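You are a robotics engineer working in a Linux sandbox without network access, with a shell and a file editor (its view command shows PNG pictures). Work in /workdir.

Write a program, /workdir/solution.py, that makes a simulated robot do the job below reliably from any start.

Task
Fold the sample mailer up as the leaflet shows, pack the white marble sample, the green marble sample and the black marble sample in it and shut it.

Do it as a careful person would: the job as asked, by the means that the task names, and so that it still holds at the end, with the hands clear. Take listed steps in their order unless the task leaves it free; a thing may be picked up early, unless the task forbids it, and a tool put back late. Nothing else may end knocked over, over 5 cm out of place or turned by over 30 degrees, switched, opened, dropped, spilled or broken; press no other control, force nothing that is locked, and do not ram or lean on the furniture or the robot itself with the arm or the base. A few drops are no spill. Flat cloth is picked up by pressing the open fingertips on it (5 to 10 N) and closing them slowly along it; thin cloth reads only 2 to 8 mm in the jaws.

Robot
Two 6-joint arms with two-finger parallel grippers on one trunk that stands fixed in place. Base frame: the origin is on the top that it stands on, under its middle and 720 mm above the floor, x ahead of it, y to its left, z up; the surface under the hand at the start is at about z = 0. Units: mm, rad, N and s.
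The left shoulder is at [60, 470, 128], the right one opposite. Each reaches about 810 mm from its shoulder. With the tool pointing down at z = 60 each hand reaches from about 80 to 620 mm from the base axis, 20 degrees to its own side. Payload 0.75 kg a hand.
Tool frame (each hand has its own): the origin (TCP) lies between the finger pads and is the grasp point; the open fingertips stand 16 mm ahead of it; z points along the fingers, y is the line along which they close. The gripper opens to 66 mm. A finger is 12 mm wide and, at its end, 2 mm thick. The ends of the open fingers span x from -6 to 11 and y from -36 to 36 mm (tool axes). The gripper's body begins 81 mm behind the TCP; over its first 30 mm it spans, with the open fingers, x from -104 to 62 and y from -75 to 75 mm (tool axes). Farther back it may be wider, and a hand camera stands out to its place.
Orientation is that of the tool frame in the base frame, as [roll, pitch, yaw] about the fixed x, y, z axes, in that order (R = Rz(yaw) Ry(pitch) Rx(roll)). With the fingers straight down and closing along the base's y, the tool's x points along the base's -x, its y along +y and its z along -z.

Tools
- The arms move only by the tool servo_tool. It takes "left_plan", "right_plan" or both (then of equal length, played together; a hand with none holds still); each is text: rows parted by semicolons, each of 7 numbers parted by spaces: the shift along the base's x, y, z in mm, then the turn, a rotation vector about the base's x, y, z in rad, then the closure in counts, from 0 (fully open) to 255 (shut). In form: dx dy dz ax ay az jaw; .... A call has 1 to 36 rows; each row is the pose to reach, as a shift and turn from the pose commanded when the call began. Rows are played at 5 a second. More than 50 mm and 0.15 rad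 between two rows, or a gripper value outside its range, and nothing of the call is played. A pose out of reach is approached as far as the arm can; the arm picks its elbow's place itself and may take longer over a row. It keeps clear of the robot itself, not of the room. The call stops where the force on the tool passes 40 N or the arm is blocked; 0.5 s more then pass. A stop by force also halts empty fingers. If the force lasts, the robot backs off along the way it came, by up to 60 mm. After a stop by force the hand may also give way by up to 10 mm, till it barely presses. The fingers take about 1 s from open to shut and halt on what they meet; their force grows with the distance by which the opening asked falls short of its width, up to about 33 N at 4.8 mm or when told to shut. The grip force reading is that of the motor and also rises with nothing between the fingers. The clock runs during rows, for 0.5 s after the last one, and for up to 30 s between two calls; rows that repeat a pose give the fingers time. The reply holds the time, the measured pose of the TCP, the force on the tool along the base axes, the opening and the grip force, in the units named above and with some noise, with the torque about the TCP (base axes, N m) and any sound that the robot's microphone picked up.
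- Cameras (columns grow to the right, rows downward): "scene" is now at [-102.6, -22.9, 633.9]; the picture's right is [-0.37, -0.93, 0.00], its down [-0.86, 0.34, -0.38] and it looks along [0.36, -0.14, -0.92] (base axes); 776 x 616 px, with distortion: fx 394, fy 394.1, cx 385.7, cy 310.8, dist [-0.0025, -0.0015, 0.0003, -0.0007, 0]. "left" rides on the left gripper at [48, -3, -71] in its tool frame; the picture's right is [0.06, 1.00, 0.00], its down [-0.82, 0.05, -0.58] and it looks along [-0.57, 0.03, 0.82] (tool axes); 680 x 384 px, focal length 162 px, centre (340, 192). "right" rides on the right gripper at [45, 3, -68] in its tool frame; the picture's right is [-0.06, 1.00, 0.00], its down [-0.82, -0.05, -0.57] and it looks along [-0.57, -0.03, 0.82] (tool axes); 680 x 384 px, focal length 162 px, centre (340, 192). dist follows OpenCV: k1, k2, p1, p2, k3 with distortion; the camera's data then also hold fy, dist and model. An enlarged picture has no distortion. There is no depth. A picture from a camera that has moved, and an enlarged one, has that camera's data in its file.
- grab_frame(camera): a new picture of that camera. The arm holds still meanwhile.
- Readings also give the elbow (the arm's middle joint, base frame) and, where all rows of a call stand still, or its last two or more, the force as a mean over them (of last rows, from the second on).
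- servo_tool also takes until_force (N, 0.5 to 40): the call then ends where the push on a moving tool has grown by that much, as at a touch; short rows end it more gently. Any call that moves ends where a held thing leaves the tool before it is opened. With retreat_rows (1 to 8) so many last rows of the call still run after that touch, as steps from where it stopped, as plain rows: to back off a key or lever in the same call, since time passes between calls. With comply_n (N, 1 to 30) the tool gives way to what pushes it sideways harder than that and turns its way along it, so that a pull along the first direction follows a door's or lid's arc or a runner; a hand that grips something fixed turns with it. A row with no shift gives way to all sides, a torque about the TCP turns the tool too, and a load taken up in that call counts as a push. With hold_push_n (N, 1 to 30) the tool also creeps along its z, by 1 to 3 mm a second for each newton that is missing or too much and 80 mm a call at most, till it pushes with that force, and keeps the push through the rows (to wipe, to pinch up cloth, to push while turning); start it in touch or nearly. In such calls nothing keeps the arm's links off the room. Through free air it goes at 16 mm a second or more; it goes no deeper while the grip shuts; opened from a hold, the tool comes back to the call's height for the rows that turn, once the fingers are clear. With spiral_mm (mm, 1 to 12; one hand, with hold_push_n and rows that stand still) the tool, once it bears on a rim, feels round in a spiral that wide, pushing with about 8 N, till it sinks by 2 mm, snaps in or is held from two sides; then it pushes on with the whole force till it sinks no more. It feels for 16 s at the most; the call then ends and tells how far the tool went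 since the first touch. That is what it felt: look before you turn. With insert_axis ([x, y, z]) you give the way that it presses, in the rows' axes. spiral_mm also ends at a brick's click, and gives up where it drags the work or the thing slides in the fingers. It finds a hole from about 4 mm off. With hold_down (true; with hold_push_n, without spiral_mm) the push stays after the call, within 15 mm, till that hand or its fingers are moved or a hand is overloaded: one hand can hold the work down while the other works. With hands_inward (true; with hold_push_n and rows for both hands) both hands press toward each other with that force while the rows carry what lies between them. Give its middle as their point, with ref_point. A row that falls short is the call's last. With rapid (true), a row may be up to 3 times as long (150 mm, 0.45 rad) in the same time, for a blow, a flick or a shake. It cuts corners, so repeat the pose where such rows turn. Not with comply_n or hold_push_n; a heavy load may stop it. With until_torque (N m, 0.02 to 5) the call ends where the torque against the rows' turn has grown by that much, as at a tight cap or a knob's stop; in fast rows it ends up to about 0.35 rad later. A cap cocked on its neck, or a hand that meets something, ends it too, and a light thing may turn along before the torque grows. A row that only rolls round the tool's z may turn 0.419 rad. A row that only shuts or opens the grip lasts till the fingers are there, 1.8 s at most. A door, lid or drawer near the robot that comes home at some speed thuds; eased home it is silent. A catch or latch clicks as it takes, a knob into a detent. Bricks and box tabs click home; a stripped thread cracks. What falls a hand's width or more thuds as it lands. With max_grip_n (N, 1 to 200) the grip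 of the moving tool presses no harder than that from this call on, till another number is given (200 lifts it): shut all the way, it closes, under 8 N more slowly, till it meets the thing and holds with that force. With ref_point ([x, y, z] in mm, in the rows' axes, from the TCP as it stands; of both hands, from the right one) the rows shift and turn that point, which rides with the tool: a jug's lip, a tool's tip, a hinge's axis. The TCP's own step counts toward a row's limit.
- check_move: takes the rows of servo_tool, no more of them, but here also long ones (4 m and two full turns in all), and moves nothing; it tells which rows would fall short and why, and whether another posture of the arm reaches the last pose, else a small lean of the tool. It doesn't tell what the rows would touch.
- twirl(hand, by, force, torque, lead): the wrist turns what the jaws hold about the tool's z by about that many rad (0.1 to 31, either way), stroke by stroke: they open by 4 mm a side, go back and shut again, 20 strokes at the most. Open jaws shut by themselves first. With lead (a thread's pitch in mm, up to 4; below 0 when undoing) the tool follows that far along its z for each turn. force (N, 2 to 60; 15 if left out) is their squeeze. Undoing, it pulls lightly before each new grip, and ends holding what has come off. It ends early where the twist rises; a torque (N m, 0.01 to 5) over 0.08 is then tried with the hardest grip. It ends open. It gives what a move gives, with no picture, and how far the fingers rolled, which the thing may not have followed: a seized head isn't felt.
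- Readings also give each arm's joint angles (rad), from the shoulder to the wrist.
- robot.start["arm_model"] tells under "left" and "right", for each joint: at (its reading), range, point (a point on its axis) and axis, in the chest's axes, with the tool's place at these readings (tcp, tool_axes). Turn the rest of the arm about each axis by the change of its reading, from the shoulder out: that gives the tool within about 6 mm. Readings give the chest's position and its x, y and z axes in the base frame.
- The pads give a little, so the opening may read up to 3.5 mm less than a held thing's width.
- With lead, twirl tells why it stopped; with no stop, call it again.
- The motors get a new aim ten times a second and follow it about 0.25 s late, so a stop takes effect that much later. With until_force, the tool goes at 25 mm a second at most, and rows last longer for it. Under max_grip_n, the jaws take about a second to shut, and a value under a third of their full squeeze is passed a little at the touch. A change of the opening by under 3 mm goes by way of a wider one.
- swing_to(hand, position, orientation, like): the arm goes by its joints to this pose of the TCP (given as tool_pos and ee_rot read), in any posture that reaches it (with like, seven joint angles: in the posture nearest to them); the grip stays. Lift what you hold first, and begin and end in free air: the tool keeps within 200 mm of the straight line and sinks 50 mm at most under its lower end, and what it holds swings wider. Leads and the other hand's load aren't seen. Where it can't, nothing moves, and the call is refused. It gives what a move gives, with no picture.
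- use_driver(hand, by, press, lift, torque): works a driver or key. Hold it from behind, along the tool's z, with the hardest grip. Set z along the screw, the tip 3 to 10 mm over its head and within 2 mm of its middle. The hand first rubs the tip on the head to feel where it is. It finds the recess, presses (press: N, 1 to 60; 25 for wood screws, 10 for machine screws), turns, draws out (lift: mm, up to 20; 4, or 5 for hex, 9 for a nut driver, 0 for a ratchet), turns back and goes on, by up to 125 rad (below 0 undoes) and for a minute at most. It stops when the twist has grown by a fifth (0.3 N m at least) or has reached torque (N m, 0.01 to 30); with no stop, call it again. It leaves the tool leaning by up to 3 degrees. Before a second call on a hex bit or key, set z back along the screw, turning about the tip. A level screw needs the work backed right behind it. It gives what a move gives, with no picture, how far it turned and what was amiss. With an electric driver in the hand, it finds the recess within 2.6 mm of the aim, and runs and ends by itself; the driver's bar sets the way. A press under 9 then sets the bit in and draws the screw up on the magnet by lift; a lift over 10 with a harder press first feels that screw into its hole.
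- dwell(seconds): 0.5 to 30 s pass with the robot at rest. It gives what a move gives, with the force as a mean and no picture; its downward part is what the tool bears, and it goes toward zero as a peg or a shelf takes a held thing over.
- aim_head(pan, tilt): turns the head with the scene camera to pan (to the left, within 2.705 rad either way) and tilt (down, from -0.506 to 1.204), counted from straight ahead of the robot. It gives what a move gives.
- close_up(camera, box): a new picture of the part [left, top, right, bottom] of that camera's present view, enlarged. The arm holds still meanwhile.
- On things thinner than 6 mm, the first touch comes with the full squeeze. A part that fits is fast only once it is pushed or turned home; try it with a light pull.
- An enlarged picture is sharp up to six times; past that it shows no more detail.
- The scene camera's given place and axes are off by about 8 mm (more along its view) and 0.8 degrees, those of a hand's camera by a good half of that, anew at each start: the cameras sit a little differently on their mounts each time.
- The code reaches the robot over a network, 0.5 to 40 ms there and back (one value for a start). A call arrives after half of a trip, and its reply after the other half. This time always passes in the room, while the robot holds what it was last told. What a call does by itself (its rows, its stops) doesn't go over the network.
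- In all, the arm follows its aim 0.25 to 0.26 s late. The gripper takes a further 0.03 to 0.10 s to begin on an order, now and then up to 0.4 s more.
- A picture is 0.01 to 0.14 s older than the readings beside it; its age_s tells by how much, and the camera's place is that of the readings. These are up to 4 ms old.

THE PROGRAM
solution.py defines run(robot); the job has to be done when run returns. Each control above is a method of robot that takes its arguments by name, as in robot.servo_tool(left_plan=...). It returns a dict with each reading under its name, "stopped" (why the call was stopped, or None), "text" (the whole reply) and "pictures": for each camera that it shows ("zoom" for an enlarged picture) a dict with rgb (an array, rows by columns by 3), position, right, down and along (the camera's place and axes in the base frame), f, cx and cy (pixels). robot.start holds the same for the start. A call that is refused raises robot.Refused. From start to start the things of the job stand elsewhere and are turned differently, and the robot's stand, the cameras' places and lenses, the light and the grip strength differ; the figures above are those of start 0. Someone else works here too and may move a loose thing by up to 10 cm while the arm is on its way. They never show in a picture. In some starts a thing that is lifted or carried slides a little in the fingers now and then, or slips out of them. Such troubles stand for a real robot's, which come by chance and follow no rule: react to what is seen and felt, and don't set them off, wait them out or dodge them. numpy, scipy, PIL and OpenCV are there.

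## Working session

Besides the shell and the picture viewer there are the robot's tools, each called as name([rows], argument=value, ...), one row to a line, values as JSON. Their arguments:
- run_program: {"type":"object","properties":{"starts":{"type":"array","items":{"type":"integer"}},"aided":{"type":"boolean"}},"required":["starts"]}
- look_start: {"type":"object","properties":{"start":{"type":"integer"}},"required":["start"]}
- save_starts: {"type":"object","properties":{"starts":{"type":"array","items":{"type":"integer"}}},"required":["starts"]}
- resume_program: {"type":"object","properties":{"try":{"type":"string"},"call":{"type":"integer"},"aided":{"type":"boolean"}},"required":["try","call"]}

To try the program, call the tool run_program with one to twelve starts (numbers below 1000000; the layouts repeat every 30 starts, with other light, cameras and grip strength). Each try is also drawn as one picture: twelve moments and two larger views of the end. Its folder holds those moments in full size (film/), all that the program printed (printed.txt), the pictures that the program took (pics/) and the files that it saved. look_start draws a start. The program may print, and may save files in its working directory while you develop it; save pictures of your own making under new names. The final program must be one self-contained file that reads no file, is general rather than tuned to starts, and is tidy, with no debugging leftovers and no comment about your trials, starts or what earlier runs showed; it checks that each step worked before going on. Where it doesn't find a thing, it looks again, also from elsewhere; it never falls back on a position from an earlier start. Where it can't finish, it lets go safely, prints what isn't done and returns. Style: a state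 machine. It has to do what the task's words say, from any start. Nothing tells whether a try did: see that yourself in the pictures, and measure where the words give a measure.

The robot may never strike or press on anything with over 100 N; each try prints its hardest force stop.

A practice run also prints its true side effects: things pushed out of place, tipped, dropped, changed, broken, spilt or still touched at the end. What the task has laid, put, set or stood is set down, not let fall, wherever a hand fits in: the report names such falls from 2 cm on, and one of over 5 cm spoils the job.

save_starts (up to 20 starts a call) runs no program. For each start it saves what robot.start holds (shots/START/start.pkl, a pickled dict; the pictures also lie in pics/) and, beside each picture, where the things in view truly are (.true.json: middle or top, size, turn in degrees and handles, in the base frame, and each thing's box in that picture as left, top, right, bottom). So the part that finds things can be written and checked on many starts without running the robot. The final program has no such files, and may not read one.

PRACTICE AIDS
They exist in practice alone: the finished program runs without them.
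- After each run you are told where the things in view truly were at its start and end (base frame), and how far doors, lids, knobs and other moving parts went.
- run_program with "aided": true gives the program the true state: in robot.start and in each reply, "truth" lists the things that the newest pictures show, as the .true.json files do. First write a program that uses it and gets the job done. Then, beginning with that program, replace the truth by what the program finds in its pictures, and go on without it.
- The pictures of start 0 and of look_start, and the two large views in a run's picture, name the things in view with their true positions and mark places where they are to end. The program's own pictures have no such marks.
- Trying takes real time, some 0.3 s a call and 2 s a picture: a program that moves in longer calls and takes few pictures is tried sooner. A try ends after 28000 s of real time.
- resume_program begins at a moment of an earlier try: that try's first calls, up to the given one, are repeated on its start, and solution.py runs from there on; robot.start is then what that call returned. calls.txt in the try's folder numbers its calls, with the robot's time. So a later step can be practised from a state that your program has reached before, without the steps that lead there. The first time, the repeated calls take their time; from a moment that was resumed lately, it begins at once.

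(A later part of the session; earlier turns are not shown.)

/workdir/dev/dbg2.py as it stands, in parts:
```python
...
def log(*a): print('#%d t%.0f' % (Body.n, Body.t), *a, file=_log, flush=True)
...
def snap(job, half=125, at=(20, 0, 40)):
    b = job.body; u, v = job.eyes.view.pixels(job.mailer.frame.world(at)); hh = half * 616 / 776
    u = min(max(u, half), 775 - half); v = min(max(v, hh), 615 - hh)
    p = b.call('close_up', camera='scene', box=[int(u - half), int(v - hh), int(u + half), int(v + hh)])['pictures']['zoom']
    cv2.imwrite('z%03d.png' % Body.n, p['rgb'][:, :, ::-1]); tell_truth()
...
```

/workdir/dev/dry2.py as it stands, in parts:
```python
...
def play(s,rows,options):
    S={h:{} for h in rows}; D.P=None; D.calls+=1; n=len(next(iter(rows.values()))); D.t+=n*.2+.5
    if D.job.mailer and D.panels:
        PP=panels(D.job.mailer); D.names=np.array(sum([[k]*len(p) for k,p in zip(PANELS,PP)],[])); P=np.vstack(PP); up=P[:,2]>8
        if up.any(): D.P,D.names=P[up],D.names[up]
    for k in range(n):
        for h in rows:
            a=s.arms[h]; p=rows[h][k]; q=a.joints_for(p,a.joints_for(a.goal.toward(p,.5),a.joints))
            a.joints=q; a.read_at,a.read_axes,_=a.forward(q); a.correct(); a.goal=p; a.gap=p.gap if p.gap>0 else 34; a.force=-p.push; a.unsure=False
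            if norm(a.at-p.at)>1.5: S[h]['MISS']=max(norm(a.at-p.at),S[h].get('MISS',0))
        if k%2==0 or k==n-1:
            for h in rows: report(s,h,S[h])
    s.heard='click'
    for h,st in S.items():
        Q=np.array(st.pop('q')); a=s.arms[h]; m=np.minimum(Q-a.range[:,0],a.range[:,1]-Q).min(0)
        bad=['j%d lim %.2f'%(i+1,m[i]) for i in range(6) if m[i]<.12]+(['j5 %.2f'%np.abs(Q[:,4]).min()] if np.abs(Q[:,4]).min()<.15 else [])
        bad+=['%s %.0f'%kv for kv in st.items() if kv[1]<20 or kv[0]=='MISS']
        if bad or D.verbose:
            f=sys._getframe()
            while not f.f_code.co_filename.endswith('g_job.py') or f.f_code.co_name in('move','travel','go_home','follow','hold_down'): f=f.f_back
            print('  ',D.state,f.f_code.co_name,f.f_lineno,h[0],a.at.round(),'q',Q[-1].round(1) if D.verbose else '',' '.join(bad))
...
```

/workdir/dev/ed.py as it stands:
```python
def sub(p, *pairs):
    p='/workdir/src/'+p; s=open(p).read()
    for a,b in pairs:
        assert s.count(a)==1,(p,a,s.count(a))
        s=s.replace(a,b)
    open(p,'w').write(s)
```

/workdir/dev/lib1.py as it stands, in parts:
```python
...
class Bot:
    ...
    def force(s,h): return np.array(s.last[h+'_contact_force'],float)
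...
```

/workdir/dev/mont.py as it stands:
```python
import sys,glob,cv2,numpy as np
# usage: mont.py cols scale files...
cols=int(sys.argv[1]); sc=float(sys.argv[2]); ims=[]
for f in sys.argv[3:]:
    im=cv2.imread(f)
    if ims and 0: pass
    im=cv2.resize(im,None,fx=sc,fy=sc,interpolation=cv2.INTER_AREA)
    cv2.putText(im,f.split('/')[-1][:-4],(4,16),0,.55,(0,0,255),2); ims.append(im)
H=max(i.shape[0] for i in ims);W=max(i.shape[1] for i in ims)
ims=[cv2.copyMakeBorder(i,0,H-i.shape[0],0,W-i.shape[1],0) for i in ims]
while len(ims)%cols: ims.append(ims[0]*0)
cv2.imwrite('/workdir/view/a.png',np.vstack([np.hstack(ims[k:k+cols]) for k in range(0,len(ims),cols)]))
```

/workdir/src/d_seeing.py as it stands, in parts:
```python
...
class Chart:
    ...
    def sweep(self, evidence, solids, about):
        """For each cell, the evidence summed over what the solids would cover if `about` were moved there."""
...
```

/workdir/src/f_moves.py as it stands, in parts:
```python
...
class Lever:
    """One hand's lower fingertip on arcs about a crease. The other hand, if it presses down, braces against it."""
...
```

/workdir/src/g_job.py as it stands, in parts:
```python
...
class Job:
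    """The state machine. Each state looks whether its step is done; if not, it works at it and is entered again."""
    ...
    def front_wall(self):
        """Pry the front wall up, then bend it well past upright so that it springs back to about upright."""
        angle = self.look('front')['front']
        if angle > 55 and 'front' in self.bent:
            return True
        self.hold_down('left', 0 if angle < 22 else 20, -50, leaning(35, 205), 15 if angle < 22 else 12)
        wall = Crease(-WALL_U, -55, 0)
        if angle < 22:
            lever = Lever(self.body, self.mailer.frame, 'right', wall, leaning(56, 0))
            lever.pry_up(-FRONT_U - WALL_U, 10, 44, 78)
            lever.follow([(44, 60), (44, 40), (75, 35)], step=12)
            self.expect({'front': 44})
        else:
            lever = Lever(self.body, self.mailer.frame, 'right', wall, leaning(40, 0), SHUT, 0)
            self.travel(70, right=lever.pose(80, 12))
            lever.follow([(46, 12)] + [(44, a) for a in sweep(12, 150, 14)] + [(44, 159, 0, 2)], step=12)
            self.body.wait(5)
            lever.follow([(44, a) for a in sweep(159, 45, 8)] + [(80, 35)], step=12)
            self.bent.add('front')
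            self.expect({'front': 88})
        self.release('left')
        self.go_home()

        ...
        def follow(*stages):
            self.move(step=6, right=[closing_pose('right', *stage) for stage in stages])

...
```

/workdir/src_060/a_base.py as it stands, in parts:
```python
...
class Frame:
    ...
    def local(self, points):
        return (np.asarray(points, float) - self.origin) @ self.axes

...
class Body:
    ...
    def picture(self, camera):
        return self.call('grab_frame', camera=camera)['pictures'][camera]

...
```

```bash
cd /workdir; grep -n "front_wall" runs/060_start114/log.txt | cut -c1-230; grep -n "<front_wall\| front_wall" runs/060_start114/trace.txt | cut -c1-210 | tail -32
```

```text
61:#182 t272 STATE front_wall cpu 26
64:#205 t313 STATE front_wall cpu 27
67:#216 t334 !! front_wall:1439 stopped in row 18 (left hand): the force on the tool passed its limit at 40 N (the readings are from after the stop); the commanded pose is now the measured one
68:#216 t334 FAILED front_wall:1439 a hand was stopped: stopped in row 18 (left hand): the force on the tool passed its limit at 40 N (the readings are from after the stop); the commanded pose is now the measured one
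69:#226 t350 STATE front_wall cpu 28
72:#240 t376    wait front_wall:1440 rfe=-49 fw=152 lfe=-49
73:#244 t387 STATE front_wall cpu 29
201:#203 t307 release:1270<front_wall:1444 | l [ -0.  -50.   10.6] e[ 0.2 -0.3  0.8] F[ 0. -0. -1.] g0.1
202:#204 t308 release:1271<front_wall:1444 | l [ 15.6 -42.7  35.2] e[-0.8 -1.3  1.1] F[-0. -4. -0.] g0.1
203:#205 t313 front_wall:1445 | l [274.6 306.7 200. ] e[-1.7  1.5 -0.4] F[ 1. -1.  0.] g0.1 | r [-175.2 -380.7  230. ] e[-0.3  0.1 -0.7] F[-0.  1. -2.] g65.6
204:#206 t313 look:1241<front_wall:1426 close_up
205:#207 t318 hold_down:1263<front_wall:1429 | l [ 20. -50.  15.] e[-0.  -0.1  1. ] F[-1.  0.  1.] g0.1
206:#208 t319 hold_down:1264<front_wall:1429 | l [ 20. -50.   6.] e[ 0.4 -0.5  0.7] F[-1. -0.  2.] g0.1
207:#209 t319 hold_down:1265<front_wall:1429 | l [ 20.  -50.    3.5] e[ 0.1 -1.   1.8] F[0. 0. 2.] g0.1
208:#210 t320 hold_down:1265<front_wall:1429 | l [ 20. -50.   1.] e[-0.2 -1.2  4.3] F[2. 2. 5.] g0.1
209:#211 t321 hold_down:1266<front_wall:1429 | l [ 20.  -50.    5.3] e[-0.2 -1.1 -0.4] F[-0. -7. 17.] g0.1
210:#212 t327 front_wall:1438 | r [-134.9  -55.    18.1] e[-0.4  0.9  1. ] F[0. 1. 1.] g0.0
211:#213 t328 front_wall:1438 | r [-134.9  -55.    18.1] e[ 0.2  1.5 -0.1] F[-0.  0.  0.] g0.0
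212:#214 t328 front_wall:1438 | r [-134.9  -55.    18.1] e[-0.1 -1.6 -0.8] F[ 0.  2. -1.] g0.0
213:#215 t329 front_wall:1438 | r [-134.9  -55.    18.1] e[ 0.6 -1.   0.8] F[ 1.  1. -2.] g0.0
214:#216 t334 front_wall:1439 | r [-19.1 -50.5  27.1] e[0. 0. 0.] F[-1. -0.  2.] g0.0
223:#227 t350 look:1241<front_wall:1426 close_up
224:#228 t355 hold_down:1263<front_wall:1429 | l [ 20. -50.  15.] e[-1.   0.1 -0.6] F[-0. -0.  1.] g0.2
225:#229 t356 hold_down:1264<front_wall:1429 | l [ 20. -50.   6.] e[-1.2  0.2 -0.1] F[ 1. -1.  2.] g0.2
226:#230 t356 hold_down:1265<front_wall:1429 | l [ 20.  -50.    3.5] e[-0.7 -1.1  2. ] F[0. 3. 3.] g0.2
227:#231 t357 hold_down:1265<front_wall:1429 | l [ 20. -50.   1.] e[-0.7 -1.9  4.3] F[0. 2. 5.] g0.2
228:#232 t358 hold_down:1265<front_wall:1429 | l [ 20.  -50.   -1.5] e[-0.7 -2.   6.5] F[1. 2. 9.] g0.2
229:#233 t359 hold_down:1266<front_wall:1429 | l [ 20. -50.   5.] e[0.9 0.8 0. ] F[-0. -3.  8.] g0.2
230:#234 t365 front_wall:1438 | r [-134.9  -55.    18.1] e[ 0.8  1.4 -0.2] F[-1. -0.  1.] g0.3
231:#235 t366 front_wall:1438 | r [-134.9  -55.    18.1] e[ 0.9  1.5 -0.4] F[ 0.  3. -1.] g0.3
232:#236 t366 front_wall:1438 | r [-134.9  -55.    18.1] e[-0.3  0.5 -0.4] F[ 0.  2. -2.] g0.3
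233:#237 t370 front_wall:1439 | r [-15.5 -55.   17.3] e[-0.2  2.6  7.4] F[-14.  -5.  17.] g0.3
234:#239 t376 front_wall:1440 grab_frame
235:#240 t376 front_wall:1440 grab_frame
236:#241 t379 front_wall:1441 | r [-122.1  -55.    47.4] e[ 0.5  0.3 -0.1] F[ 2.  2. -2.] g0.3
237:#242 t380 release:1270<front_wall:1444 | l [ 20. -50.  11.] e[ 0.6  0.2 -0.5] F[-0.  0. -2.] g0.2
238:#243 t381 release:1271<front_wall:1444 | l [ 35.6 -42.7  35.6] e[-0.1 -0.8  0.1] F[ 1. -4. -1.] g0.2
239:#244 t387 front_wall:1445 | l [272.3 288.4 200. ] e[-0.6 -0.8 -0.5] F[ 1. -3.  2.] g0.2 | r [-217.8 -371.   230. ] e[-0.1 -0.5 -0.9] F[-1.  0. -2.] g0.3
240:#245 t387 look:1241<front_wall:1426 close_up
```

```bash
cd /workdir/dev; cat > r1.py <<'E'
RESUME=('060_start114',205); STOP='back_wall'
_follow=Lever.follow
def _f(s, places, **m):
    if len(places)>12 and s.brace==0:
        _follow(s, places[:9], **m)
        for p in places[9:]:
            try: _follow(s,[p],**m)
            finally:
                F=s.frame; log('step',p,*['| %s %s F%s T%s'%(h[0],F.local(x.at),(x.force@F.axes).round(),x.torque*10) for h,x in s.body.arms.items()])
                if p[1]>125:
                    snap(Job.it,110,(-20,-50,60)); s.body.picture('left'); s.body.picture('right')
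    else: _follow(s,places,**m)
Lever.follow=_f
E
cd ..; ./mk dbg2.py r1.py
```

```text
(no output)
```

resume_program(try="060_start114", call=205, aided=true)

```text
start 114: the program ran to its end; ended at 355 s after 37 calls; force stops 0; side effects: none; picture: runs/062_start114/film.png
truly, at the start (base frame, mm): sample mailer middle [64.0, -270.0, 2.0], turned -108.0 degrees; marble sample middle [246.0, -31.0, 8.0], turned 180.0 degrees; sample mailer inside top [68.0, -271.0, 3.0], turned -108.0 degrees; marble sample middle [326.0, 21.0, 8.0], turned 91.0 degrees; marble sample middle [285.0, 112.0, 8.0], turned -38.0 degrees; sample mailer left inner wall middle [119.0, -97.0, 2.0], turned to 0.0 degrees (shut 90.0, open 0.0); sample mailer tuck flap middle [302.0, -346.0, 2.0], turned to -0.0 degrees (shut 90.0, open 0.0); sample mailer left wall top middle [110.0, -127.0, 2.0], turned to 0.0 degrees (shut 90.0, open 0.0); sample mailer left back ear middle [178.0, -191.0, 2.0], turned to 0.0 degrees (shut 90.0, open 0.0); leaflet middle [564.0, -251.0, 133.0], turned -85.0 degrees; sample mailer left lid wing middle [256.0, -229.0, 2.0], turned to 0.0 degrees (shut 90.0, open 0.0); sample mailer left outer wall middle [100.0, -158.0, 2.0], turned to -0.0 degrees (shut 90.0, open 0.0); sample mailer lid middle [225.0, -322.0, 2.0], turned to -0.0 degrees (shut 90.0, open 0.0); sample mailer right lid wing middle [196.0, -416.0, 2.0], turned to 0.0 degrees (shut 90.0, open 0.0); sample mailer left front ear middle [17.0, -140.0, 2.0], turned to -0.0 degrees (shut 90.0, open 0.0); barrel lid middle [295.0, 315.0, 13.0], turned -90.0 degrees
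truly, at the end (base frame, mm): sample mailer middle [209.0, 0.0, 2.0], turned -53.0 degrees; marble sample middle [133.0, 270.0, 8.0], turned -91.0 degrees; sample mailer inside top [212.0, 3.0, 3.0], turned -53.0 degrees; marble sample middle [73.0, 272.0, 8.0], turned 90.0 degrees; marble sample middle [13.0, 269.0, 8.0], turned -91.0 degrees; barrel lid middle [295.0, 315.0, 13.0], turned -90.0 degrees; tumbler barrel middle [415.0, 425.0, 50.0], turned -90.0 degrees; bearing block middle [240.0, 585.0, 14.0], turned -93.0 degrees; thumb nut middle [395.0, 315.0, 8.0], turned 90.0 degrees; bearing block middle [240.0, 645.0, 14.0], turned -80.0 degrees; sample mailer left lid wing middle [286.0, 181.0, 2.0], turned to 0.3 degrees (shut 90.0, open 0.0); sample mailer left back ear middle [210.0, 139.0, 2.0], turned to 0.4 degrees (shut 90.0, open 0.0); leaflet middle [565.0, -251.0, 133.0], turned -85.0 degrees; bearing block middle [240.0, 705.0, 14.0], turned -98.0 degrees; tumbler frame middle [365.0, 663.0, 48.0], turned -90.0 degrees; sample mailer right inner wall middle [318.0, -145.0, 2.0], turned to 0.0 degrees (shut 90.0, open 0.0)
truly, parts that move: sample mailer left inner wall turns from 90 (shut) to 0 (open) degrees: 0 at the start, 0 to 0.2 on the way, 0.1 at the end; sample mailer tuck flap turns from 90 (shut) to 0 (open) degrees: -0 at the start, -0 to 0.1 on the way, 0.1 at the end; sample mailer left wall top turns from 90 (shut) to 0 (open) degrees: 0 at the start, -0.2 to 0 on the way, -0.1 at the end; sample mailer left back ear turns from 90 (shut) to 0 (open) degrees: 0 at the start, 0 to 0.4 on the way, 0.4 at the end; sample mailer left lid wing turns from 90 (shut) to 0 (open) degrees: 0 at the start, 0 to 0.3 on the way, 0.3 at the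 end; sample mailer left outer wall turns from 90 (shut) to 0 (open) degrees: -0 at the start, -0 to 0.1 on the way, 0 at the end; sample mailer lid turns from 90 (shut) to 0 (open) degrees: -0 at the start, -0.1 to -0 on the way, -0 at the end; sample mailer right lid wing turns from 90 (shut) to 0 (open) degrees: 0 at the start, 0 to 0.3 on the way, 0.3 at the end
```

```bash
cd /workdir; grep "step\|true\|!!" runs/062_start114/log.txt | cut -c1-220; ls runs/062_start114/ runs/062_start114/pics | tr '\n' ' '; grep "hold_down" runs/062_start114/trace.txt | cut -c1-130
```

```text
#206 t0      true (208.0 -1.0 37.0) 
#218 t334 step (44, np.float64(100.71428571428572)) | l [ 21.6 -47.3   4.8] F[-2. -4. 11.] T[-1.   0.8  0.2] | r [-52.7 -53.3  42.3] F[-6. -3.  2.] T[-0.7  0.1 -0.9]
#219 t335 step (44, np.float64(110.57142857142858)) | l [ 21.6 -47.3   4.8] F[-0. -5. 11.] T[-0.9  0.8  0.3] | r [-44.8 -53.   41.2] F[-6. -2. -0.] T[ 0.2  0.4 -0.9]
#220 t335 step (44, np.float64(120.42857142857143)) | l [ 21.6 -47.2   4.8] F[ 0. -5. 12.] T[-1.   0.8  0.5] | r [-37.2 -52.8  38.2] F[-5. -3.  1.] T[-0.2  0.3 -0.3]
#221 t336 step (44, np.float64(130.28571428571428)) | l [ 21.6 -47.2   4.8] F[-0. -5. 12.] T[-1.   0.7  0.5] | r [-31.1 -52.8  34.5] F[-5. -3.  3.] T[-0.5  0.  -0.7]
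#222 t336      true (208.0 2.0 37.0) fw=128
#225 t337 step (44, np.float64(140.14285714285714)) | l [ 21.7 -47.1   4.8] F[-1. -3. 11.] T[-1.   0.1  0.5] | r [-26.3 -53.   30.3] F[-8. -4.  6.] T[-0.8 -0.2 -0.6]
#226 t337      true (208.0 2.0 37.0) fw=136 rfe=-2
#229 t338 step (44, np.float64(150.0)) | l [ 22.5 -46.7   4.9] F[ 2. -3. 10.] T[-0.7  1.   1. ] | r [-22.1 -52.   27.6] F[-11.  -4.   9.] T[-1.4 -0.7 -1.7]
#230 t338      true (208.0 3.0 37.0) fw=142 lfe=-12 rfe=-12
#233 t339 step (44, 159, 0, 2) | l [ 23.4 -46.3   4.7] F[ 2. -3. 12.] T[-0.4  0.9  0. ] | r [-18.3 -51.6  24.2] F[-14.  -6.  16.] T[-1.6 -1.6 -0.4]
#234 t339      true (209.0 4.0 37.0) fw=147 lfe=-27 rfe=-27
#242 t355      true (209.0 0.0 37.0) rfe=-26
#242 t355      true (209.0 0.0 37.0) rfe=-26
runs/062_start114/: calls.txt film film.png log.txt mark_205.pkl mark_241.pkl pics printed.txt solution.py trace.txt z222.png z226.png z230.png z234.png  runs/062_start114/pics: 242_zoom.json 242_zoom.png 259_zoom.json 259_zoom.png 260_left.json 260_left.png 261_right.json 261_right.png 263_zoom.json 263_zoom.png 264_left.json 264_left.png 265_right.json 265_right.png 267_zoom.json 267_zoom.png 268_left.json 268_left.png 269_right.json 269_right.png 271_zoom.json 271_zoom.png 272_left.json 272_left.png 273_right.json 273_right.png 280_zoom.json 280_zoom.png #207 t318 hold_down:1269<front_wall:1447 | l [ 20. -50.  15.] e[-0.2 -0.1  1. ] F[0. 0. 2.] g0.0
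#208 t318 hold_down:1270<front_wall:1447 | l [ 20. -50.   6.] e[-0.2 -0.6  0.6] F[ 0. -1.  2.] g0.0
#209 t319 hold_down:1271<front_wall:1447 | l [ 20.  -50.    3.5] e[-0.4 -1.1  1.7] F[ 1. -0.  4.] g0.0
#210 t320 hold_down:1271<front_wall:1447 | l [ 20. -50.   1.] e[-0.7 -1.5  4.1] F[1. 0. 4.] g0.0
#211 t321 hold_down:1271<front_wall:1447 | l [ 20.  -50.   -1.5] e[-0.7 -1.7  6.5] F[1. 3. 8.] g0.0
#212 t322 hold_down:1272<front_wall:1447 | l [ 20. -50.   5.] e[ 1.1  2.  -0.2] F[-2. -6.  9.] g0.0
```

```bash
cd /workdir; python3 dev/mont.py 2 0.8 runs/062_start114/z234.png runs/062_start114/pics/272_left.png runs/062_start114/pics/273_right.png; grep -h "!!.*front_wall" runs/05[6-9]*/log.txt runs/060*/log.txt | cut -c1-140
```

```text
#249 t362 !! front_wall:1395 stopped in row 8 (right hand): the force on the tool passed its limit at 40 N (the readings are from after the 
#194 t274 !! front_wall:1395 stopped in row 8 (right hand): the force on the tool passed its limit at 40 N (the readings are from after the 
#246 t356 !! front_wall:1395 stopped in row 9 (right hand): the force on the tool passed its limit at 40 N (the readings are from after the 
#267 t390 !! front_wall:1395 stopped in row 8 (right hand): the force on the tool passed its limit at 40 N (the readings are from after the 
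#288 t425 !! front_wall:1395 stopped in row 9 (right hand): the force on the tool passed its limit at 40 N (the readings are from after the 
#308 t459 !! front_wall:1395 stopped in row 8 (right hand): the force on the tool passed its limit at 40 N (the readings are from after the 
#192 t288 !! front_wall:1423 stopped in row 8 (left hand): the force on the tool passed its limit at 40 N (the readings are from after the s
#240 t371 !! front_wall:1429 stopped in row 18 (left hand): the force on the tool passed its limit at 40 N (the readings are from after the 
#211 t302 !! front_wall:1423 stopped in row 6 (right hand): the force on the tool passed its limit at 40 N (the readings are from after the 
#241 t352 !! front_wall:1423 stopped in row 13 (left hand): the force on the tool passed its limit at 40 N (the readings are from after the 
#374 t612 !! front_wall:1423 stopped in row 10 (left hand): the force on the tool passed its limit at 40 N (the readings are from after the 
#183 t268 !! front_wall:1423 stopped in row 12 (left hand): the force on the tool passed its limit at 40 N (the readings are from after the 
#219 t308 !! front_wall:1429 stopped in row 10 (left hand): the force on the tool passed its limit at 40 N (the readings are from after the 
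#194 t278 !! front_wall:1429 stopped in row 9 (left hand): the force on the tool passed its limit at 40 N (the readings are from after the s
#222 t331 !! front_wall:1429 stopped in row 9 (left hand): the force on the tool passed its limit at 40 N (the readings are from after the s
#221 t328 !! front_wall:1435 stopped in row 18 (left hand): the force on the tool passed its limit at 40 N (the readings are from after the 
#520 t879 !! grip_front_wall:1579<recentre:1570<side_walls:1548 left hand out of reach, approached as far as the arm can: row 16 (row 16: jo
#521 t880 !! grip_front_wall:1579<recentre:1570<side_walls:1548 left hand out of reach, approached as far as the arm can: row 1 (row 1: join
#527 t886 !! free_front_wall:1585<recentre:1573<side_walls:1548 left hand out of reach, approached as far as the arm can: row 1 (row 1: join
#528 t888 !! free_front_wall:1587<recentre:1573<side_walls:1548 left hand out of reach, approached as far as the arm can: row 1 (row 1: join
#536 t906 !! grip_front_wall:1579<recentre:1570<side_walls:1548 left hand out of reach, approached as far as the arm can: row 19 (row 19: jo
#537 t907 !! grip_front_wall:1579<recentre:1570<side_walls:1548 left hand out of reach, approached as far as the arm can: row 1 (row 1: join
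#538 t908 !! grip_front_wall:1579<recentre:1570<side_walls:1548 left hand out of reach, approached as far as the arm can: row 1 (row 1: join
#539 t909 !! grip_front_wall:1579<recentre:1570<side_walls:1548 left hand out of reach, approached as far as the arm can: row 1 (row 1: join
#540 t909 !! grip_front_wall:1580<recentre:1570<side_walls:1548 left hand out of reach, approached as far as the arm can: row 1 (row 1: join
#565 t963 !! free_front_wall:1585<recentre:1573<side_walls:1548 left hand out of reach, approached as far as the arm can: row 1 (row 1: join
#566 t964 !! free_front_wall:1587<recentre:1573<side_walls:1548 left hand out of reach, approached as far as the arm can: row 1 (row 1: join
#216 t334 !! front_wall:1439 stopped in row 18 (left hand): the force on the tool passed its limit at 40 N (the readings are from after the 
#263 t403 !! front_wall:1439 stopped in row 18 (left hand): the force on the tool passed its limit at 40 N (the readings are from after the 
#250 t384 !! front_wall:1433 stopped in row 11 (left hand): the force on the tool passed its limit at 40 N (the readings are from after the 
```

View /workdir/view/a.png

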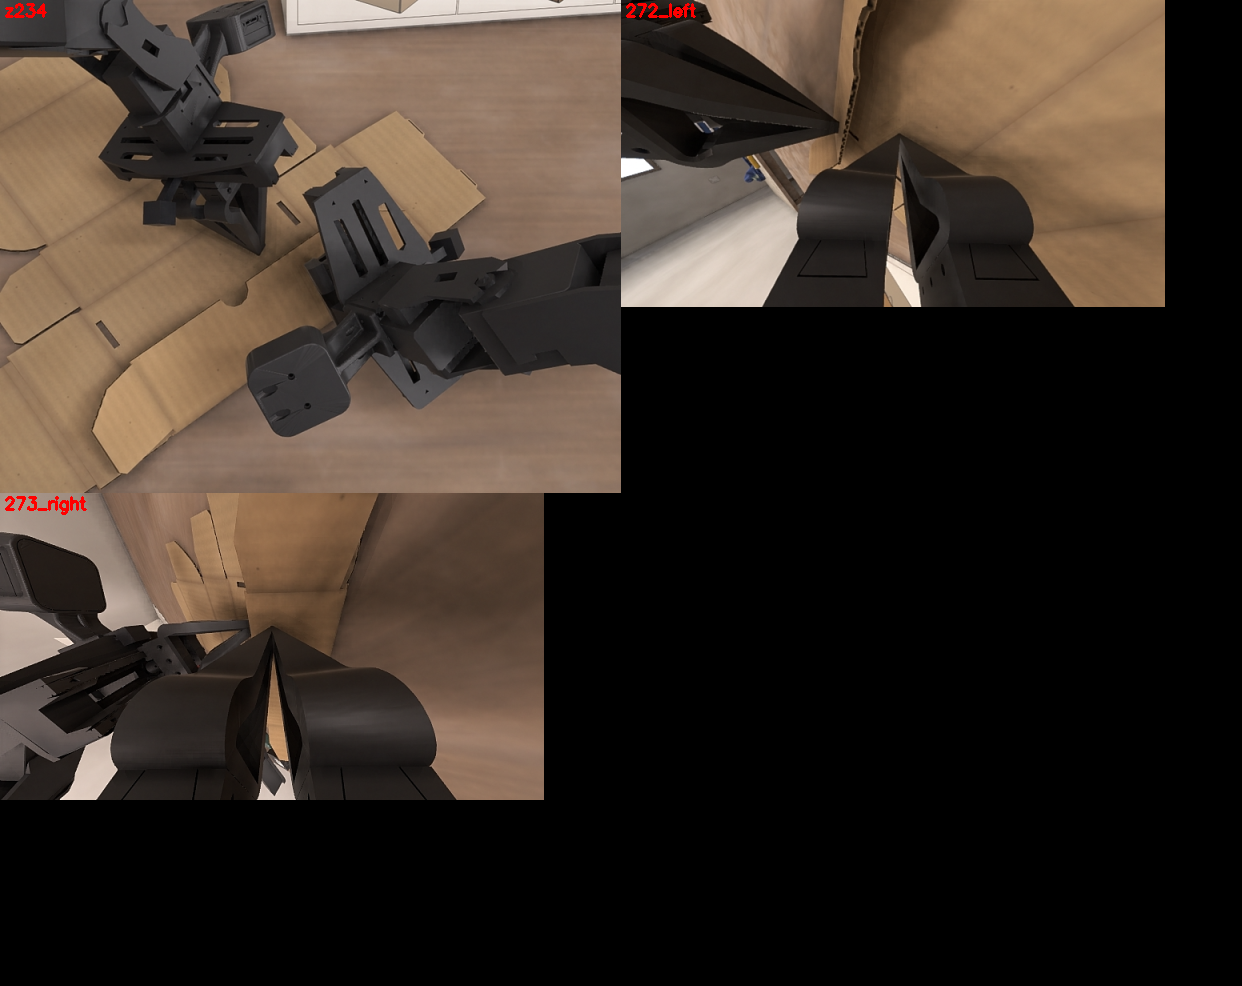

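```bash
cd /workdir/dev; python3 - <<'E'
from ed import sub
sub('g_job.py',
('''            lever.follow([(46, 12)] + [(44, a) for a in sweep(12, 150, 14)] + [(44, 159, 0, 2)], step=12)
''','''            lever.follow([(46, 12)] + [(44, a) for a in sweep(12, 140, 13)], step=12)
            lever.follow([(44, 157, 0, 2)], step=3)
'''))
E
cat > r1.py <<'E'
WATCH = {'wait': 1}
E
python3 dry2.py 6 2>&1 | cut -c1-150 | head -20; cd ..; ./mk dbg2.py r1.py
```

```text
start 6
   side_walls lock_side 531 r [220. -60.  21.] q  hand 17
   side_walls lock_side 534 r [220. -65.  20.] q  hand 19
   side_walls lock_side 531 l [220. 100.  21.] q  hand 17
   side_walls lock_side 534 l [220. 105.  20.] q  hand 19
   pack pick 165 l [118. 262.   7.] q  T:sample 18
   pack pick 167 l [118. 262.  11.] q  T:sample 18
   pack pick 165 l [ 58. 262.   7.] q  T:sample 18
   pack pick 167 l [ 58. 262.  11.] q  T:sample 18
```

run_program(starts=[93,94,95,96,97,98,99,100,101,102,107,119], aided=true)

```text
start 93: the program ran to its end; ended at 1340 s after 811 calls; force stops 1, the hardest at 40 N; side effects: none; picture: runs/063_start93/film.png
truly, at the start (base frame, mm): sample mailer middle [63.0, -210.0, 2.0], turned -76.0 degrees; marble sample middle [270.0, 44.0, 8.0], turned 75.0 degrees; sample mailer inside top [67.0, -209.0, 3.0], turned -76.0 degrees; marble sample middle [388.0, -59.0, 8.0], turned -134.0 degrees; marble sample middle [352.0, 62.0, 8.0], turned 178.0 degrees; sample mailer left lid wing middle [205.0, -74.0, 2.0], turned to 0.0 degrees (shut 90.0, open 0.0); sample mailer tuck flap middle [305.0, -150.0, 2.0], turned to -0.0 degrees (shut 90.0, open 0.0); sample mailer lid middle [228.0, -170.0, 2.0], turned to -0.0 degrees (shut 90.0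, open 0.0); sample mailer left back ear middle [119.0, -83.0, 2.0], turned to 0.0 degrees (shut 90.0, open 0.0); sample mailer right lid wing middle [252.0, -265.0, 2.0], turned to 0.0 degrees (shut 90.0, open 0.0); sample mailer back wall middle [146.0, -190.0, 2.0], turned to -0.0 degrees (shut 90.0, open 0.0); sample mailer right back ear middle [171.0, -297.0, 2.0], turned to 0.0 degrees (shut 90.0, open 0.0); leaflet middle [607.0, -271.0, 133.0], turned -94.0 degrees; sample mailer left wall top middle [27.0, -64.0, 2.0], turned to 0.0 degrees (shut 90.0, open 0.0); sample mailer left inner wall middle [20.0, -34.0, 2.0], turned to 0.0 degrees (shut 90.0, open 0.0); sample mailer left outer wall middle [35.0, -96.0, 2.0], turned to -0.0 degrees (shut 90.0, open 0.0)
truly, at the end (base frame, mm): sample mailer middle [217.0, 4.0, 2.0], turned -86.0 degrees; sample mailer inside top [221.0, 5.0, 3.0], turned -86.0 degrees; barrel lid middle [295.0, 315.0, 13.0], turned -90.0 degrees; tumbler barrel middle [415.0, 425.0, 50.0], turned -90.0 degrees; bearing block middle [240.0, 585.0, 14.0], turned -93.0 degrees; thumb nut middle [395.0, 315.0, 8.0], turned 90.0 degrees; bearing block middle [240.0, 645.0, 14.0], turned -80.0 degrees; sample mailer left wall top middle [211.0, 89.0, 60.0], turned to 81.4 degrees (shut 90.0, open 0.0); sample mailer left outer wall middle [211.0, 93.0, 31.0], turned to 89.6 degrees (shut 90.0, open 0.0); sample mailer left inner wall middle [211.0, 85.0, 32.0], turned to 97.8 degrees (shut 90.0, open 0.0); bearing block middle [240.0, 705.0, 14.0], turned -98.0 degrees; sample mailer left lid wing middle [211.0, 74.0, 45.0], turned to 109.6 degrees (shut 90.0, open 0.0); tumbler frame middle [365.0, 663.0, 48.0], turned -90.0 degrees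; leaflet middle [607.0, -271.0, 133.0], turned -94.0 degrees; sample mailer right wall top middle [223.0, -81.0, 60.0], turned to 80.6 degrees (shut 90.0, open 0.0); sample mailer right outer wall middle [223.0, -84.0, 31.0], turned to 89.6 degrees (shut 90.0, open 0.0)
truly, parts that move: sample mailer left lid wing turns from 90 (shut) to 0 (open) degrees: 0 at the start, -2.5 to 169 on the way, 109.6 at the end; sample mailer tuck flap turns from 90 (shut) to 0 (open) degrees: -0 at the start, -7.2 to 108 on the way, 94.9 at the end; sample mailer lid turns from 90 (shut) to 0 (open) degrees: -0 at the start, -0.1 to 84.7 on the way, 84.3 at the end; sample mailer left back ear turns from 90 (shut) to 0 (open) degrees: 0 at the start, -25.9 to 131.2 on the way, 89.5 at the end; sample mailer right lid wing turns from 90 (shut) to 0 (open) degrees: 0 at the start, -2.1 to 170 on the way, 99.2 at the end; sample mailer back wall turns from 90 (shut) to 0 (open) degrees: -0 at the start, -0.2 to 147.4 on the way, 89.9 at the end; sample mailer right back ear turns from 90 (shut) to 0 (open) degrees: 0 at the start, -25.9 to 125.9 on the way, 89.5 at the end; sample mailer left wall top turns from 90 (shut) to 0 (open) degrees: 0 at the start, -0.2 to 96.5 on the way, 81.4 at the end
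The mailer is folded, packed and shut.

start 94: the program ran to its end; ended at 1365 s after 827 calls; force stops 2, the hardest at 49 N; side effects: none; picture: runs/063_start94/film.png
truly, at the start (base frame, mm): sample mailer middle [91.0, -269.0, 2.0], turned -108.0 degrees; marble sample middle [362.0, -88.0, 8.0], turned 136.0 degrees; sample mailer inside top [95.0, -270.0, 3.0], turned -108.0 degrees; marble sample middle [171.0, -30.0, 8.0], turned 154.0 degrees; marble sample middle [406.0, 58.0, 8.0], turned -23.0 degrees; tumbler barrel middle [415.0, 375.0, 50.0], turned -90.0 degrees; sample mailer right lid wing middle [223.0, -415.0, 2.0], turned to 0.0 degrees (shut 90.0, open 0.0); sample mailer tuck flap middle [329.0, -346.0, 2.0], turned to -0.0 degrees (shut 90.0, open 0.0); sample mailer lid middle [252.0, -321.0, 2.0], turned to -0.0 degrees (shut 90.0, open 0.0); tumbler frame middle [365.0, 613.0, 48.0], turned -90.0 degrees; sample mailer right back ear middle [137.0, -399.0, 2.0], turned to 0.0 degrees (shut 90.0, open 0.0); leaflet middle [628.0, 590.0, 133.0], turned -90.0 degrees; sample mailer back wall middle [173.0, -295.0, 2.0], turned to -0.0 degrees (shut 90.0, open 0.0); thumb nut middle [395.0, 265.0, 8.0], turned 90.0 degrees; sample mailer left lid wing middle [284.0, -228.0, 2.0], turned to 0.0 degrees (shut 90.0, open 0.0); barrel lid middle [295.0, 265.0, 13.0], turned -90.0 degrees
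truly, at the end (base frame, mm): sample mailer middle [201.0, -5.0, 2.0], turned -92.0 degrees; sample mailer inside top [205.0, -6.0, 3.0], turned -92.0 degrees; bearing block middle [240.0, 535.0, 14.0], turned -93.0 degrees; barrel lid middle [295.0, 265.0, 13.0], turned -90.0 degrees; tumbler barrel middle [415.0, 375.0, 50.0], turned -90.0 degrees; bearing block middle [240.0, 595.0, 14.0], turned -80.0 degrees; thumb nut middle [395.0, 265.0, 8.0], turned 90.0 degrees; bearing block middle [240.0, 655.0, 14.0], turned -98.0 degrees; tumbler frame middle [365.0, 613.0, 48.0], turned -90.0 degrees; sample mailer left wall top middle [205.0, 80.0, 60.0], turned to 80.2 degrees (shut 90.0, open 0.0); sample mailer left outer wall middle [205.0, 83.0, 31.0], turned to 89.6 degrees (shut 90.0, open 0.0); sample mailer left inner wall middle [205.0, 76.0, 32.0], turned to 99.0 degrees (shut 90.0, open 0.0); leaflet middle [585.0, -275.0, 133.0], turned -98.0 degrees; sample mailer left lid wing middle [203.0, 63.0, 44.0], turned to 113.1 degrees (shut 90.0, open 0.0); sample mailer right wall top middle [198.0, -91.0, 60.0], turned to 81.7 degrees (shut 90.0, open 0.0); sample mailer right outer wall middle [198.0, -94.0, 31.0], turned to 89.6 degrees (shut 90.0, open 0.0)
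truly, parts that move: sample mailer right lid wing turns from 90 (shut) to 0 (open) degrees: 0 at the start, -1.7 to 167.3 on the way, 100.1 at the end; sample mailer tuck flap turns from 90 (shut) to 0 (open) degrees: -0 at the start, -5.1 to 112.5 on the way, 94.5 at the end; sample mailer lid turns from 90 (shut) to 0 (open) degrees: -0 at the start, -0.6 to 85 on the way, 84.7 at the end; sample mailer right back ear turns from 90 (shut) to 0 (open) degrees: 0 at the start, -9.3 to 129.1 on the way, 89.5 at the end; sample mailer back wall turns from 90 (shut) to 0 (open) degrees: -0 at the start, -0 to 140.7 on the way, 90.7 at the end; sample mailer left lid wing turns from 90 (shut) to 0 (open) degrees: 0 at the start, -5 to 171.7 on the way, 113.1 at the end; sample mailer left inner wall turns from 90 (shut) to 0 (open) degrees: 0 at the start, 0 to 109.9 on the way, 99 at the end; sample mailer right outer wall turns from 90 (shut) to 0 (open) degrees: -0 at the start, -1.1 to 90 on the way, 89.6 at the end
The mailer is folded, packed and shut.

start 95: the program ran to its end; ended at 1177 s after 698 calls; force stops 0; side effects: none; picture: runs/063_start95/film.png
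truly, at the start (base frame, mm): sample mailer middle [175.0, -325.0, 2.0], turned -102.0 degrees; marble sample middle [102.0, 48.0, 8.0], turned -111.0 degrees; sample mailer inside top [179.0, -325.0, 3.0], turned -102.0 degrees; marble sample middle [265.0, -75.0, 8.0], turned -72.0 degrees; marble sample middle [292.0, 96.0, 8.0], turned -152.0 degrees; tumbler barrel middle [415.0, 425.0, 50.0], turned -90.0 degrees; sample mailer lid middle [341.0, -361.0, 2.0], turned to -0.0 degrees (shut 90.0, open 0.0); sample mailer back wall middle [259.0, -343.0, 2.0], turned to -0.0 degrees (shut 90.0, open 0.0); sample mailer right lid wing middle [321.0, -457.0, 2.0], turned to 0.0 degrees (shut 90.0, open 0.0); sample mailer left lid wing middle [363.0, -265.0, 2.0], turned to 0.0 degrees (shut 90.0, open 0.0); sample mailer right back ear middle [234.0, -450.0, 2.0], turned to 0.0 degrees (shut 90.0, open 0.0); sample mailer tuck flap middle [419.0, -378.0, 2.0], turned to -0.0 degrees (shut 90.0, open 0.0); sample mailer left back ear middle [281.0, -235.0, 2.0], turned to 0.0 degrees (shut 90.0, open 0.0); thumb nut middle [395.0, 315.0, 8.0], turned 90.0 degrees; barrel lid middle [295.0, 315.0, 13.0], turned -90.0 degrees; bearing block middle [240.0, 585.0, 14.0], turned -93.0 degrees
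truly, at the end (base frame, mm): sample mailer middle [215.0, 4.0, 2.0], turned -89.0 degrees; sample mailer inside top [219.0, 4.0, 3.0], turned -89.0 degrees; barrel lid middle [295.0, 315.0, 13.0], turned -90.0 degrees; tumbler barrel middle [415.0, 425.0, 50.0], turned -90.0 degrees; bearing block middle [240.0, 585.0, 14.0], turned -93.0 degrees; thumb nut middle [395.0, 315.0, 8.0], turned 90.0 degrees; bearing block middle [240.0, 645.0, 14.0], turned -80.0 degrees; sample mailer left wall top middle [213.0, 89.0, 60.0], turned to 81.3 degrees (shut 90.0, open 0.0); leaflet middle [554.0, -250.0, 133.0], turned -89.0 degrees; sample mailer left outer wall middle [213.0, 92.0, 31.0], turned to 89.6 degrees (shut 90.0, open 0.0); sample mailer left inner wall middle [213.0, 85.0, 32.0], turned to 97.9 degrees (shut 90.0, open 0.0); sample mailer left front ear middle [181.0, 88.0, 30.0], turned to 89.5 degrees (shut 90.0, open 0.0); bearing block middle [240.0, 705.0, 14.0], turned -98.0 degrees; sample mailer left lid wing middle [216.0, 77.0, 36.0], turned to 101.0 degrees (shut 90.0, open 0.0); tumbler frame middle [365.0, 663.0, 48.0], turned -90.0 degrees; sample mailer right wall top middle [217.0, -82.0, 60.0], turned to 81.2 degrees (shut 90.0, open 0.0)
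truly, parts that move: sample mailer lid turns from 90 (shut) to 0 (open) degrees: -0 at the start, -0.1 to 93.8 on the way, 93.8 at the end; sample mailer back wall turns from 90 (shut) to 0 (open) degrees: -0 at the start, -0 to 144.8 on the way, 88.6 at the end; sample mailer right lid wing turns from 90 (shut) to 0 (open) degrees: 0 at the start, -3.8 to 167.9 on the way, 97.2 at the end; sample mailer left lid wing turns from 90 (shut) to 0 (open) degrees: 0 at the start, -3.8 to 170.2 on the way, 101 at the end; sample mailer right back ear turns from 90 (shut) to 0 (open) degrees: 0 at the start, -19.1 to 129.3 on the way, 89.5 at the end; sample mailer tuck flap turns from 90 (shut) to 0 (open) degrees: -0 at the start, -6.9 to 107.3 on the way, 85.5 at the end; sample mailer left back ear turns from 90 (shut) to 0 (open) degrees: 0 at the start, -19.1 to 132.4 on the way, 89.5 at the end; sample mailer right outer wall turns from 90 (shut) to 0 (open) degrees: -0 at the start, -0.2 to 90.4 on the way, 89.6 at the end
The mailer is folded, packed and shut.

start 96: the program ran to its end; ended at 1161 s after 706 calls; force stops 1, the hardest at 40 N; side effects: none; picture: runs/063_start96/film.png
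truly, at the start (base frame, mm): sample mailer middle [107.0, -240.0, 2.0], turned -114.0 degrees; marble sample middle [180.0, 37.0, 8.0], turned 163.0 degrees; sample mailer inside top [111.0, -242.0, 3.0], turned -114.0 degrees; marble sample middle [243.0, 137.0, 8.0], turned -84.0 degrees; marble sample middle [280.0, -41.0, 8.0], turned 115.0 degrees; sample mailer left inner wall middle [182.0, -75.0, 2.0], turned to 0.0 degrees (shut 90.0, open 0.0); sample mailer right lid wing middle [222.0, -400.0, 2.0], turned to 0.0 degrees (shut 90.0, open 0.0); sample mailer lid middle [262.0, -310.0, 2.0], turned to -0.0 degrees (shut 90.0, open 0.0); sample mailer left wall top middle [169.0, -104.0, 2.0], turned to 0.0 degrees (shut 90.0, open 0.0); sample mailer tuck flap middle [335.0, -343.0, 2.0], turned to -0.0 degrees (shut 90.0, open 0.0); sample mailer right back ear middle [139.0, -375.0, 2.0], turned to 0.0 degrees (shut 90.0, open 0.0); sample mailer left back ear middle [229.0, -175.0, 2.0], turned to 0.0 degrees (shut 90.0, open 0.0); sample mailer back wall middle [185.0, -276.0, 2.0], turned to -0.0 degrees (shut 90.0, open 0.0); sample mailer left outer wall middle [155.0, -133.0, 2.0], turned to -0.0 degrees (shut 90.0, open 0.0); sample mailer left lid wing middle [303.0, -221.0, 2.0], turned to 0.0 degrees (shut 90.0, open 0.0); sample mailer right outer wall middle [59.0, -348.0, 2.0], turned to -0.0 degrees (shut 90.0, open 0.0)
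truly, at the end (base frame, mm): sample mailer middle [224.0, 1.0, 2.0], turned -86.0 degrees; sample mailer inside top [228.0, 1.0, 3.0], turned -86.0 degrees; barrel lid middle [295.0, 315.0, 13.0], turned -90.0 degrees; tumbler barrel middle [415.0, 425.0, 50.0], turned -90.0 degrees; bearing block middle [240.0, 585.0, 14.0], turned -93.0 degrees; thumb nut middle [395.0, 315.0, 8.0], turned 90.0 degrees; bearing block middle [240.0, 645.0, 14.0], turned -80.0 degrees; sample mailer left wall top middle [218.0, 86.0, 60.0], turned to 81.6 degrees (shut 90.0, open 0.0); sample mailer left outer wall middle [218.0, 89.0, 31.0], turned to 89.6 degrees (shut 90.0, open 0.0); bearing block middle [240.0, 705.0, 14.0], turned -98.0 degrees; sample mailer left inner wall middle [218.0, 82.0, 32.0], turned to 97.6 degrees (shut 90.0, open 0.0); sample mailer left front ear middle [184.0, 83.0, 31.0], turned to 89.5 degrees (shut 90.0, open 0.0); tumbler frame middle [365.0, 663.0, 48.0], turned -90.0 degrees; sample mailer left lid wing middle [219.0, 74.0, 36.0], turned to 98.1 degrees (shut 90.0, open 0.0); sample mailer right wall top middle [229.0, -84.0, 60.0], turned to 82.3 degrees (shut 90.0, open 0.0); sample mailer right outer wall middle [230.0, -88.0, 31.0], turned to 89.6 degrees (shut 90.0, open 0.0)
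truly, parts that move: sample mailer left inner wall turns from 90 (shut) to 0 (open) degrees: 0 at the start, 0 to 109.8 on the way, 97.6 at the end; sample mailer right lid wing turns from 90 (shut) to 0 (open) degrees: 0 at the start, -4.2 to 169.1 on the way, 99.3 at the end; sample mailer lid turns from 90 (shut) to 0 (open) degrees: -0 at the start, -0.1 to 91.2 on the way, 91.2 at the end; sample mailer left wall top turns from 90 (shut) to 0 (open) degrees: 0 at the start, -0.3 to 96.4 on the way, 81.6 at the end; sample mailer tuck flap turns from 90 (shut) to 0 (open) degrees: -0 at the start, -9.1 to 114.4 on the way, 88.3 at the end; sample mailer right back ear turns from 90 (shut) to 0 (open) degrees: 0 at the start, -27.2 to 129.7 on the way, 89.5 at the end; sample mailer left back ear turns from 90 (shut) to 0 (open) degrees: 0 at the start, -27.2 to 131.3 on the way, 89.5 at the end; sample mailer back wall turns from 90 (shut) to 0 (open) degrees: -0 at the start, -0.1 to 147.9 on the way, 91.2 at the end
The mailer is folded, packed and shut.

start 97: the program ran to its end; ended at 1164 s after 693 calls; force stops 0; side effects: none; picture: runs/063_start97/film.png
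truly, at the start (base frame, mm): sample mailer middle [138.0, -279.0, 2.0], turned -87.0 degrees; marble sample middle [316.0, -68.0, 8.0], turned 75.0 degrees; sample mailer inside top [142.0, -279.0, 3.0], turned -87.0 degrees; marble sample middle [328.0, 143.0, 8.0], turned 67.0 degrees; marble sample middle [212.0, -38.0, 8.0], turned 68.0 degrees; sample mailer left lid wing middle [303.0, -173.0, 2.0], turned to 0.0 degrees (shut 90.0, open 0.0); sample mailer left back ear middle [217.0, -166.0, 2.0], turned to 0.0 degrees (shut 90.0, open 0.0); sample mailer left inner wall middle [130.0, -98.0, 2.0], turned to 0.0 degrees (shut 90.0, open 0.0); sample mailer left wall top middle [131.0, -129.0, 2.0], turned to 0.0 degrees (shut 90.0, open 0.0); sample mailer left outer wall middle [132.0, -162.0, 2.0], turned to -0.0 degrees (shut 90.0, open 0.0); sample mailer lid middle [307.0, -272.0, 2.0], turned to -0.0 degrees (shut 90.0, open 0.0); sample mailer back wall middle [223.0, -275.0, 2.0], turned to -0.0 degrees (shut 90.0, open 0.0); sample mailer right lid wing middle [312.0, -370.0, 2.0], turned to 0.0 degrees (shut 90.0, open 0.0); leaflet middle [557.0, -192.0, 133.0], turned -90.0 degrees; sample mailer tuck flap middle [387.0, -268.0, 2.0], turned to -0.0 degrees (shut 90.0, open 0.0); sample mailer left front ear middle [49.0, -173.0, 2.0], turned to -0.0 degrees (shut 90.0, open 0.0)
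truly, at the end (base frame, mm): sample mailer middle [214.0, -3.0, 2.0], turned -91.0 degrees; sample mailer inside top [218.0, -3.0, 3.0], turned -91.0 degrees; barrel lid middle [295.0, 315.0, 13.0], turned -90.0 degrees; tumbler barrel middle [415.0, 425.0, 50.0], turned -90.0 degrees; thumb nut middle [395.0, 315.0, 8.0], turned 90.0 degrees; bearing block middle [240.0, 585.0, 14.0], turned -93.0 degrees; bearing block middle [240.0, 645.0, 14.0], turned -80.0 degrees; sample mailer left wall top middle [215.0, 83.0, 60.0], turned to 80.6 degrees (shut 90.0, open 0.0); sample mailer left outer wall middle [215.0, 86.0, 31.0], turned to 89.6 degrees (shut 90.0, open 0.0); bearing block middle [240.0, 705.0, 14.0], turned -98.0 degrees; sample mailer left inner wall middle [215.0, 79.0, 32.0], turned to 98.6 degrees (shut 90.0, open 0.0); sample mailer left front ear middle [183.0, 83.0, 30.0], turned to 89.5 degrees (shut 90.0, open 0.0); tumbler frame middle [365.0, 663.0, 48.0], turned -90.0 degrees; sample mailer left lid wing middle [218.0, 70.0, 36.0], turned to 100.6 degrees (shut 90.0, open 0.0); sample mailer right wall top middle [212.0, -88.0, 60.0], turned to 82.3 degrees (shut 90.0, open 0.0); leaflet middle [557.0, -192.0, 133.0], turned -90.0 degrees
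truly, parts that move: sample mailer left lid wing turns from 90 (shut) to 0 (open) degrees: 0 at the start, -3.6 to 171 on the way, 100.6 at the end; sample mailer left back ear turns from 90 (shut) to 0 (open) degrees: 0 at the start, -22.2 to 129.9 on the way, 89.5 at the end; sample mailer left inner wall turns from 90 (shut) to 0 (open) degrees: 0 at the start, 0 to 110.1 on the way, 98.6 at the end; sample mailer left wall top turns from 90 (shut) to 0 (open) degrees: 0 at the start, -0.2 to 92.7 on the way, 80.6 at the end; sample mailer left outer wall turns from 90 (shut) to 0 (open) degrees: -0 at the start, -0 to 90 on the way, 89.6 at the end; sample mailer lid turns from 90 (shut) to 0 (open) degrees: -0 at the start, -0.2 to 93.7 on the way, 93.6 at the end; sample mailer back wall turns from 90 (shut) to 0 (open) degrees: -0 at the start, -0 to 146 on the way, 88.8 at the end; sample mailer right lid wing turns from 90 (shut) to 0 (open) degrees: 0 at the start, -2.4 to 167.7 on the way, 100.3 at the end
The mailer is folded, packed and shut.

start 98: the program ran to its end; ended at 1250 s after 738 calls; force stops 0; side effects: none; picture: runs/063_start98/film.png
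truly, at the start (base frame, mm): sample mailer middle [200.0, -262.0, 2.0], turned -85.0 degrees; marble sample middle [264.0, -31.0, 8.0], turned 39.0 degrees; sample mailer inside top [204.0, -261.0, 3.0], turned -85.0 degrees; marble sample middle [401.0, -93.0, 8.0], turned -7.0 degrees; marble sample middle [259.0, 165.0, 8.0], turned -79.0 degrees; sample mailer left inner wall middle [185.0, -80.0, 2.0], turned to 0.0 degrees (shut 90.0, open 0.0); sample mailer left back ear middle [274.0, -145.0, 2.0], turned to 0.0 degrees (shut 90.0, open 0.0); sample mailer left wall top middle [187.0, -112.0, 2.0], turned to 0.0 degrees (shut 90.0, open 0.0); sample mailer left lid wing middle [361.0, -150.0, 2.0], turned to 0.0 degrees (shut 90.0, open 0.0); sample mailer left outer wall middle [190.0, -144.0, 2.0], turned to -0.0 degrees (shut 90.0, open 0.0); sample mailer left front ear middle [107.0, -159.0, 2.0], turned to -0.0 degrees (shut 90.0, open 0.0); sample mailer back wall middle [285.0, -254.0, 2.0], turned to -0.0 degrees (shut 90.0, open 0.0); sample mailer lid middle [369.0, -248.0, 2.0], turned to -0.0 degrees (shut 90.0, open 0.0); sample mailer right back ear middle [293.0, -364.0, 2.0], turned to 0.0 degrees (shut 90.0, open 0.0); sample mailer right lid wing middle [378.0, -345.0, 2.0], turned to 0.0 degrees (shut 90.0, open 0.0); sample mailer right outer wall middle [209.0, -379.0, 2.0], turned to -0.0 degrees (shut 90.0, open 0.0)
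truly, at the end (base frame, mm): sample mailer middle [212.0, -12.0, 2.0], turned -88.0 degrees; sample mailer inside top [216.0, -11.0, 3.0], turned -88.0 degrees; barrel lid middle [295.0, 315.0, 13.0], turned -90.0 degrees; tumbler barrel middle [415.0, 425.0, 50.0], turned -90.0 degrees; bearing block middle [240.0, 585.0, 14.0], turned -93.0 degrees; thumb nut middle [395.0, 315.0, 8.0], turned 90.0 degrees; bearing block middle [240.0, 645.0, 14.0], turned -80.0 degrees; sample mailer left wall top middle [209.0, 74.0, 60.0], turned to 81.9 degrees (shut 90.0, open 0.0); sample mailer left outer wall middle [208.0, 77.0, 31.0], turned to 89.6 degrees (shut 90.0, open 0.0); bearing block middle [240.0, 705.0, 14.0], turned -98.0 degrees; sample mailer left inner wall middle [209.0, 70.0, 32.0], turned to 97.3 degrees (shut 90.0, open 0.0); sample mailer left lid wing middle [208.0, 57.0, 45.0], turned to 112.3 degrees (shut 90.0, open 0.0); tumbler frame middle [365.0, 663.0, 48.0], turned -90.0 degrees; sample mailer right wall top middle [215.0, -97.0, 60.0], turned to 81.0 degrees (shut 90.0, open 0.0); sample mailer right outer wall middle [215.0, -100.0, 31.0], turned to 89.6 degrees (shut 90.0, open 0.0); sample mailer right inner wall middle [215.0, -93.0, 32.0], turned to 98.2 degrees (shut 90.0, open 0.0)
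truly, parts that move: sample mailer left inner wall turns from 90 (shut) to 0 (open) degrees: 0 at the start, 0 to 107 on the way, 97.3 at the end; sample mailer left back ear turns from 90 (shut) to 0 (open) degrees: 0 at the start, -21.9 to 130.7 on the way, 89.5 at the end; sample mailer left wall top turns from 90 (shut) to 0 (open) degrees: 0 at the start, -0.3 to 93.5 on the way, 81.9 at the end; sample mailer left lid wing turns from 90 (shut) to 0 (open) degrees: 0 at the start, -2.7 to 171.4 on the way, 112.3 at the end; sample mailer left outer wall turns from 90 (shut) to 0 (open) degrees: -0 at the start, -0 to 90.3 on the way, 89.6 at the end; sample mailer left front ear turns from 90 (shut) to 0 (open) degrees: -0 at the start, -46.9 to 135.3 on the way, 89.5 at the end; sample mailer back wall turns from 90 (shut) to 0 (open) degrees: -0 at the start, -0 to 146 on the way, 89.8 at the end; sample mailer lid turns from 90 (shut) to 0 (open) degrees: -0 at the start, -0.5 to 85.6 on the way, 85.3 at the end
The mailer is folded, packed and shut.

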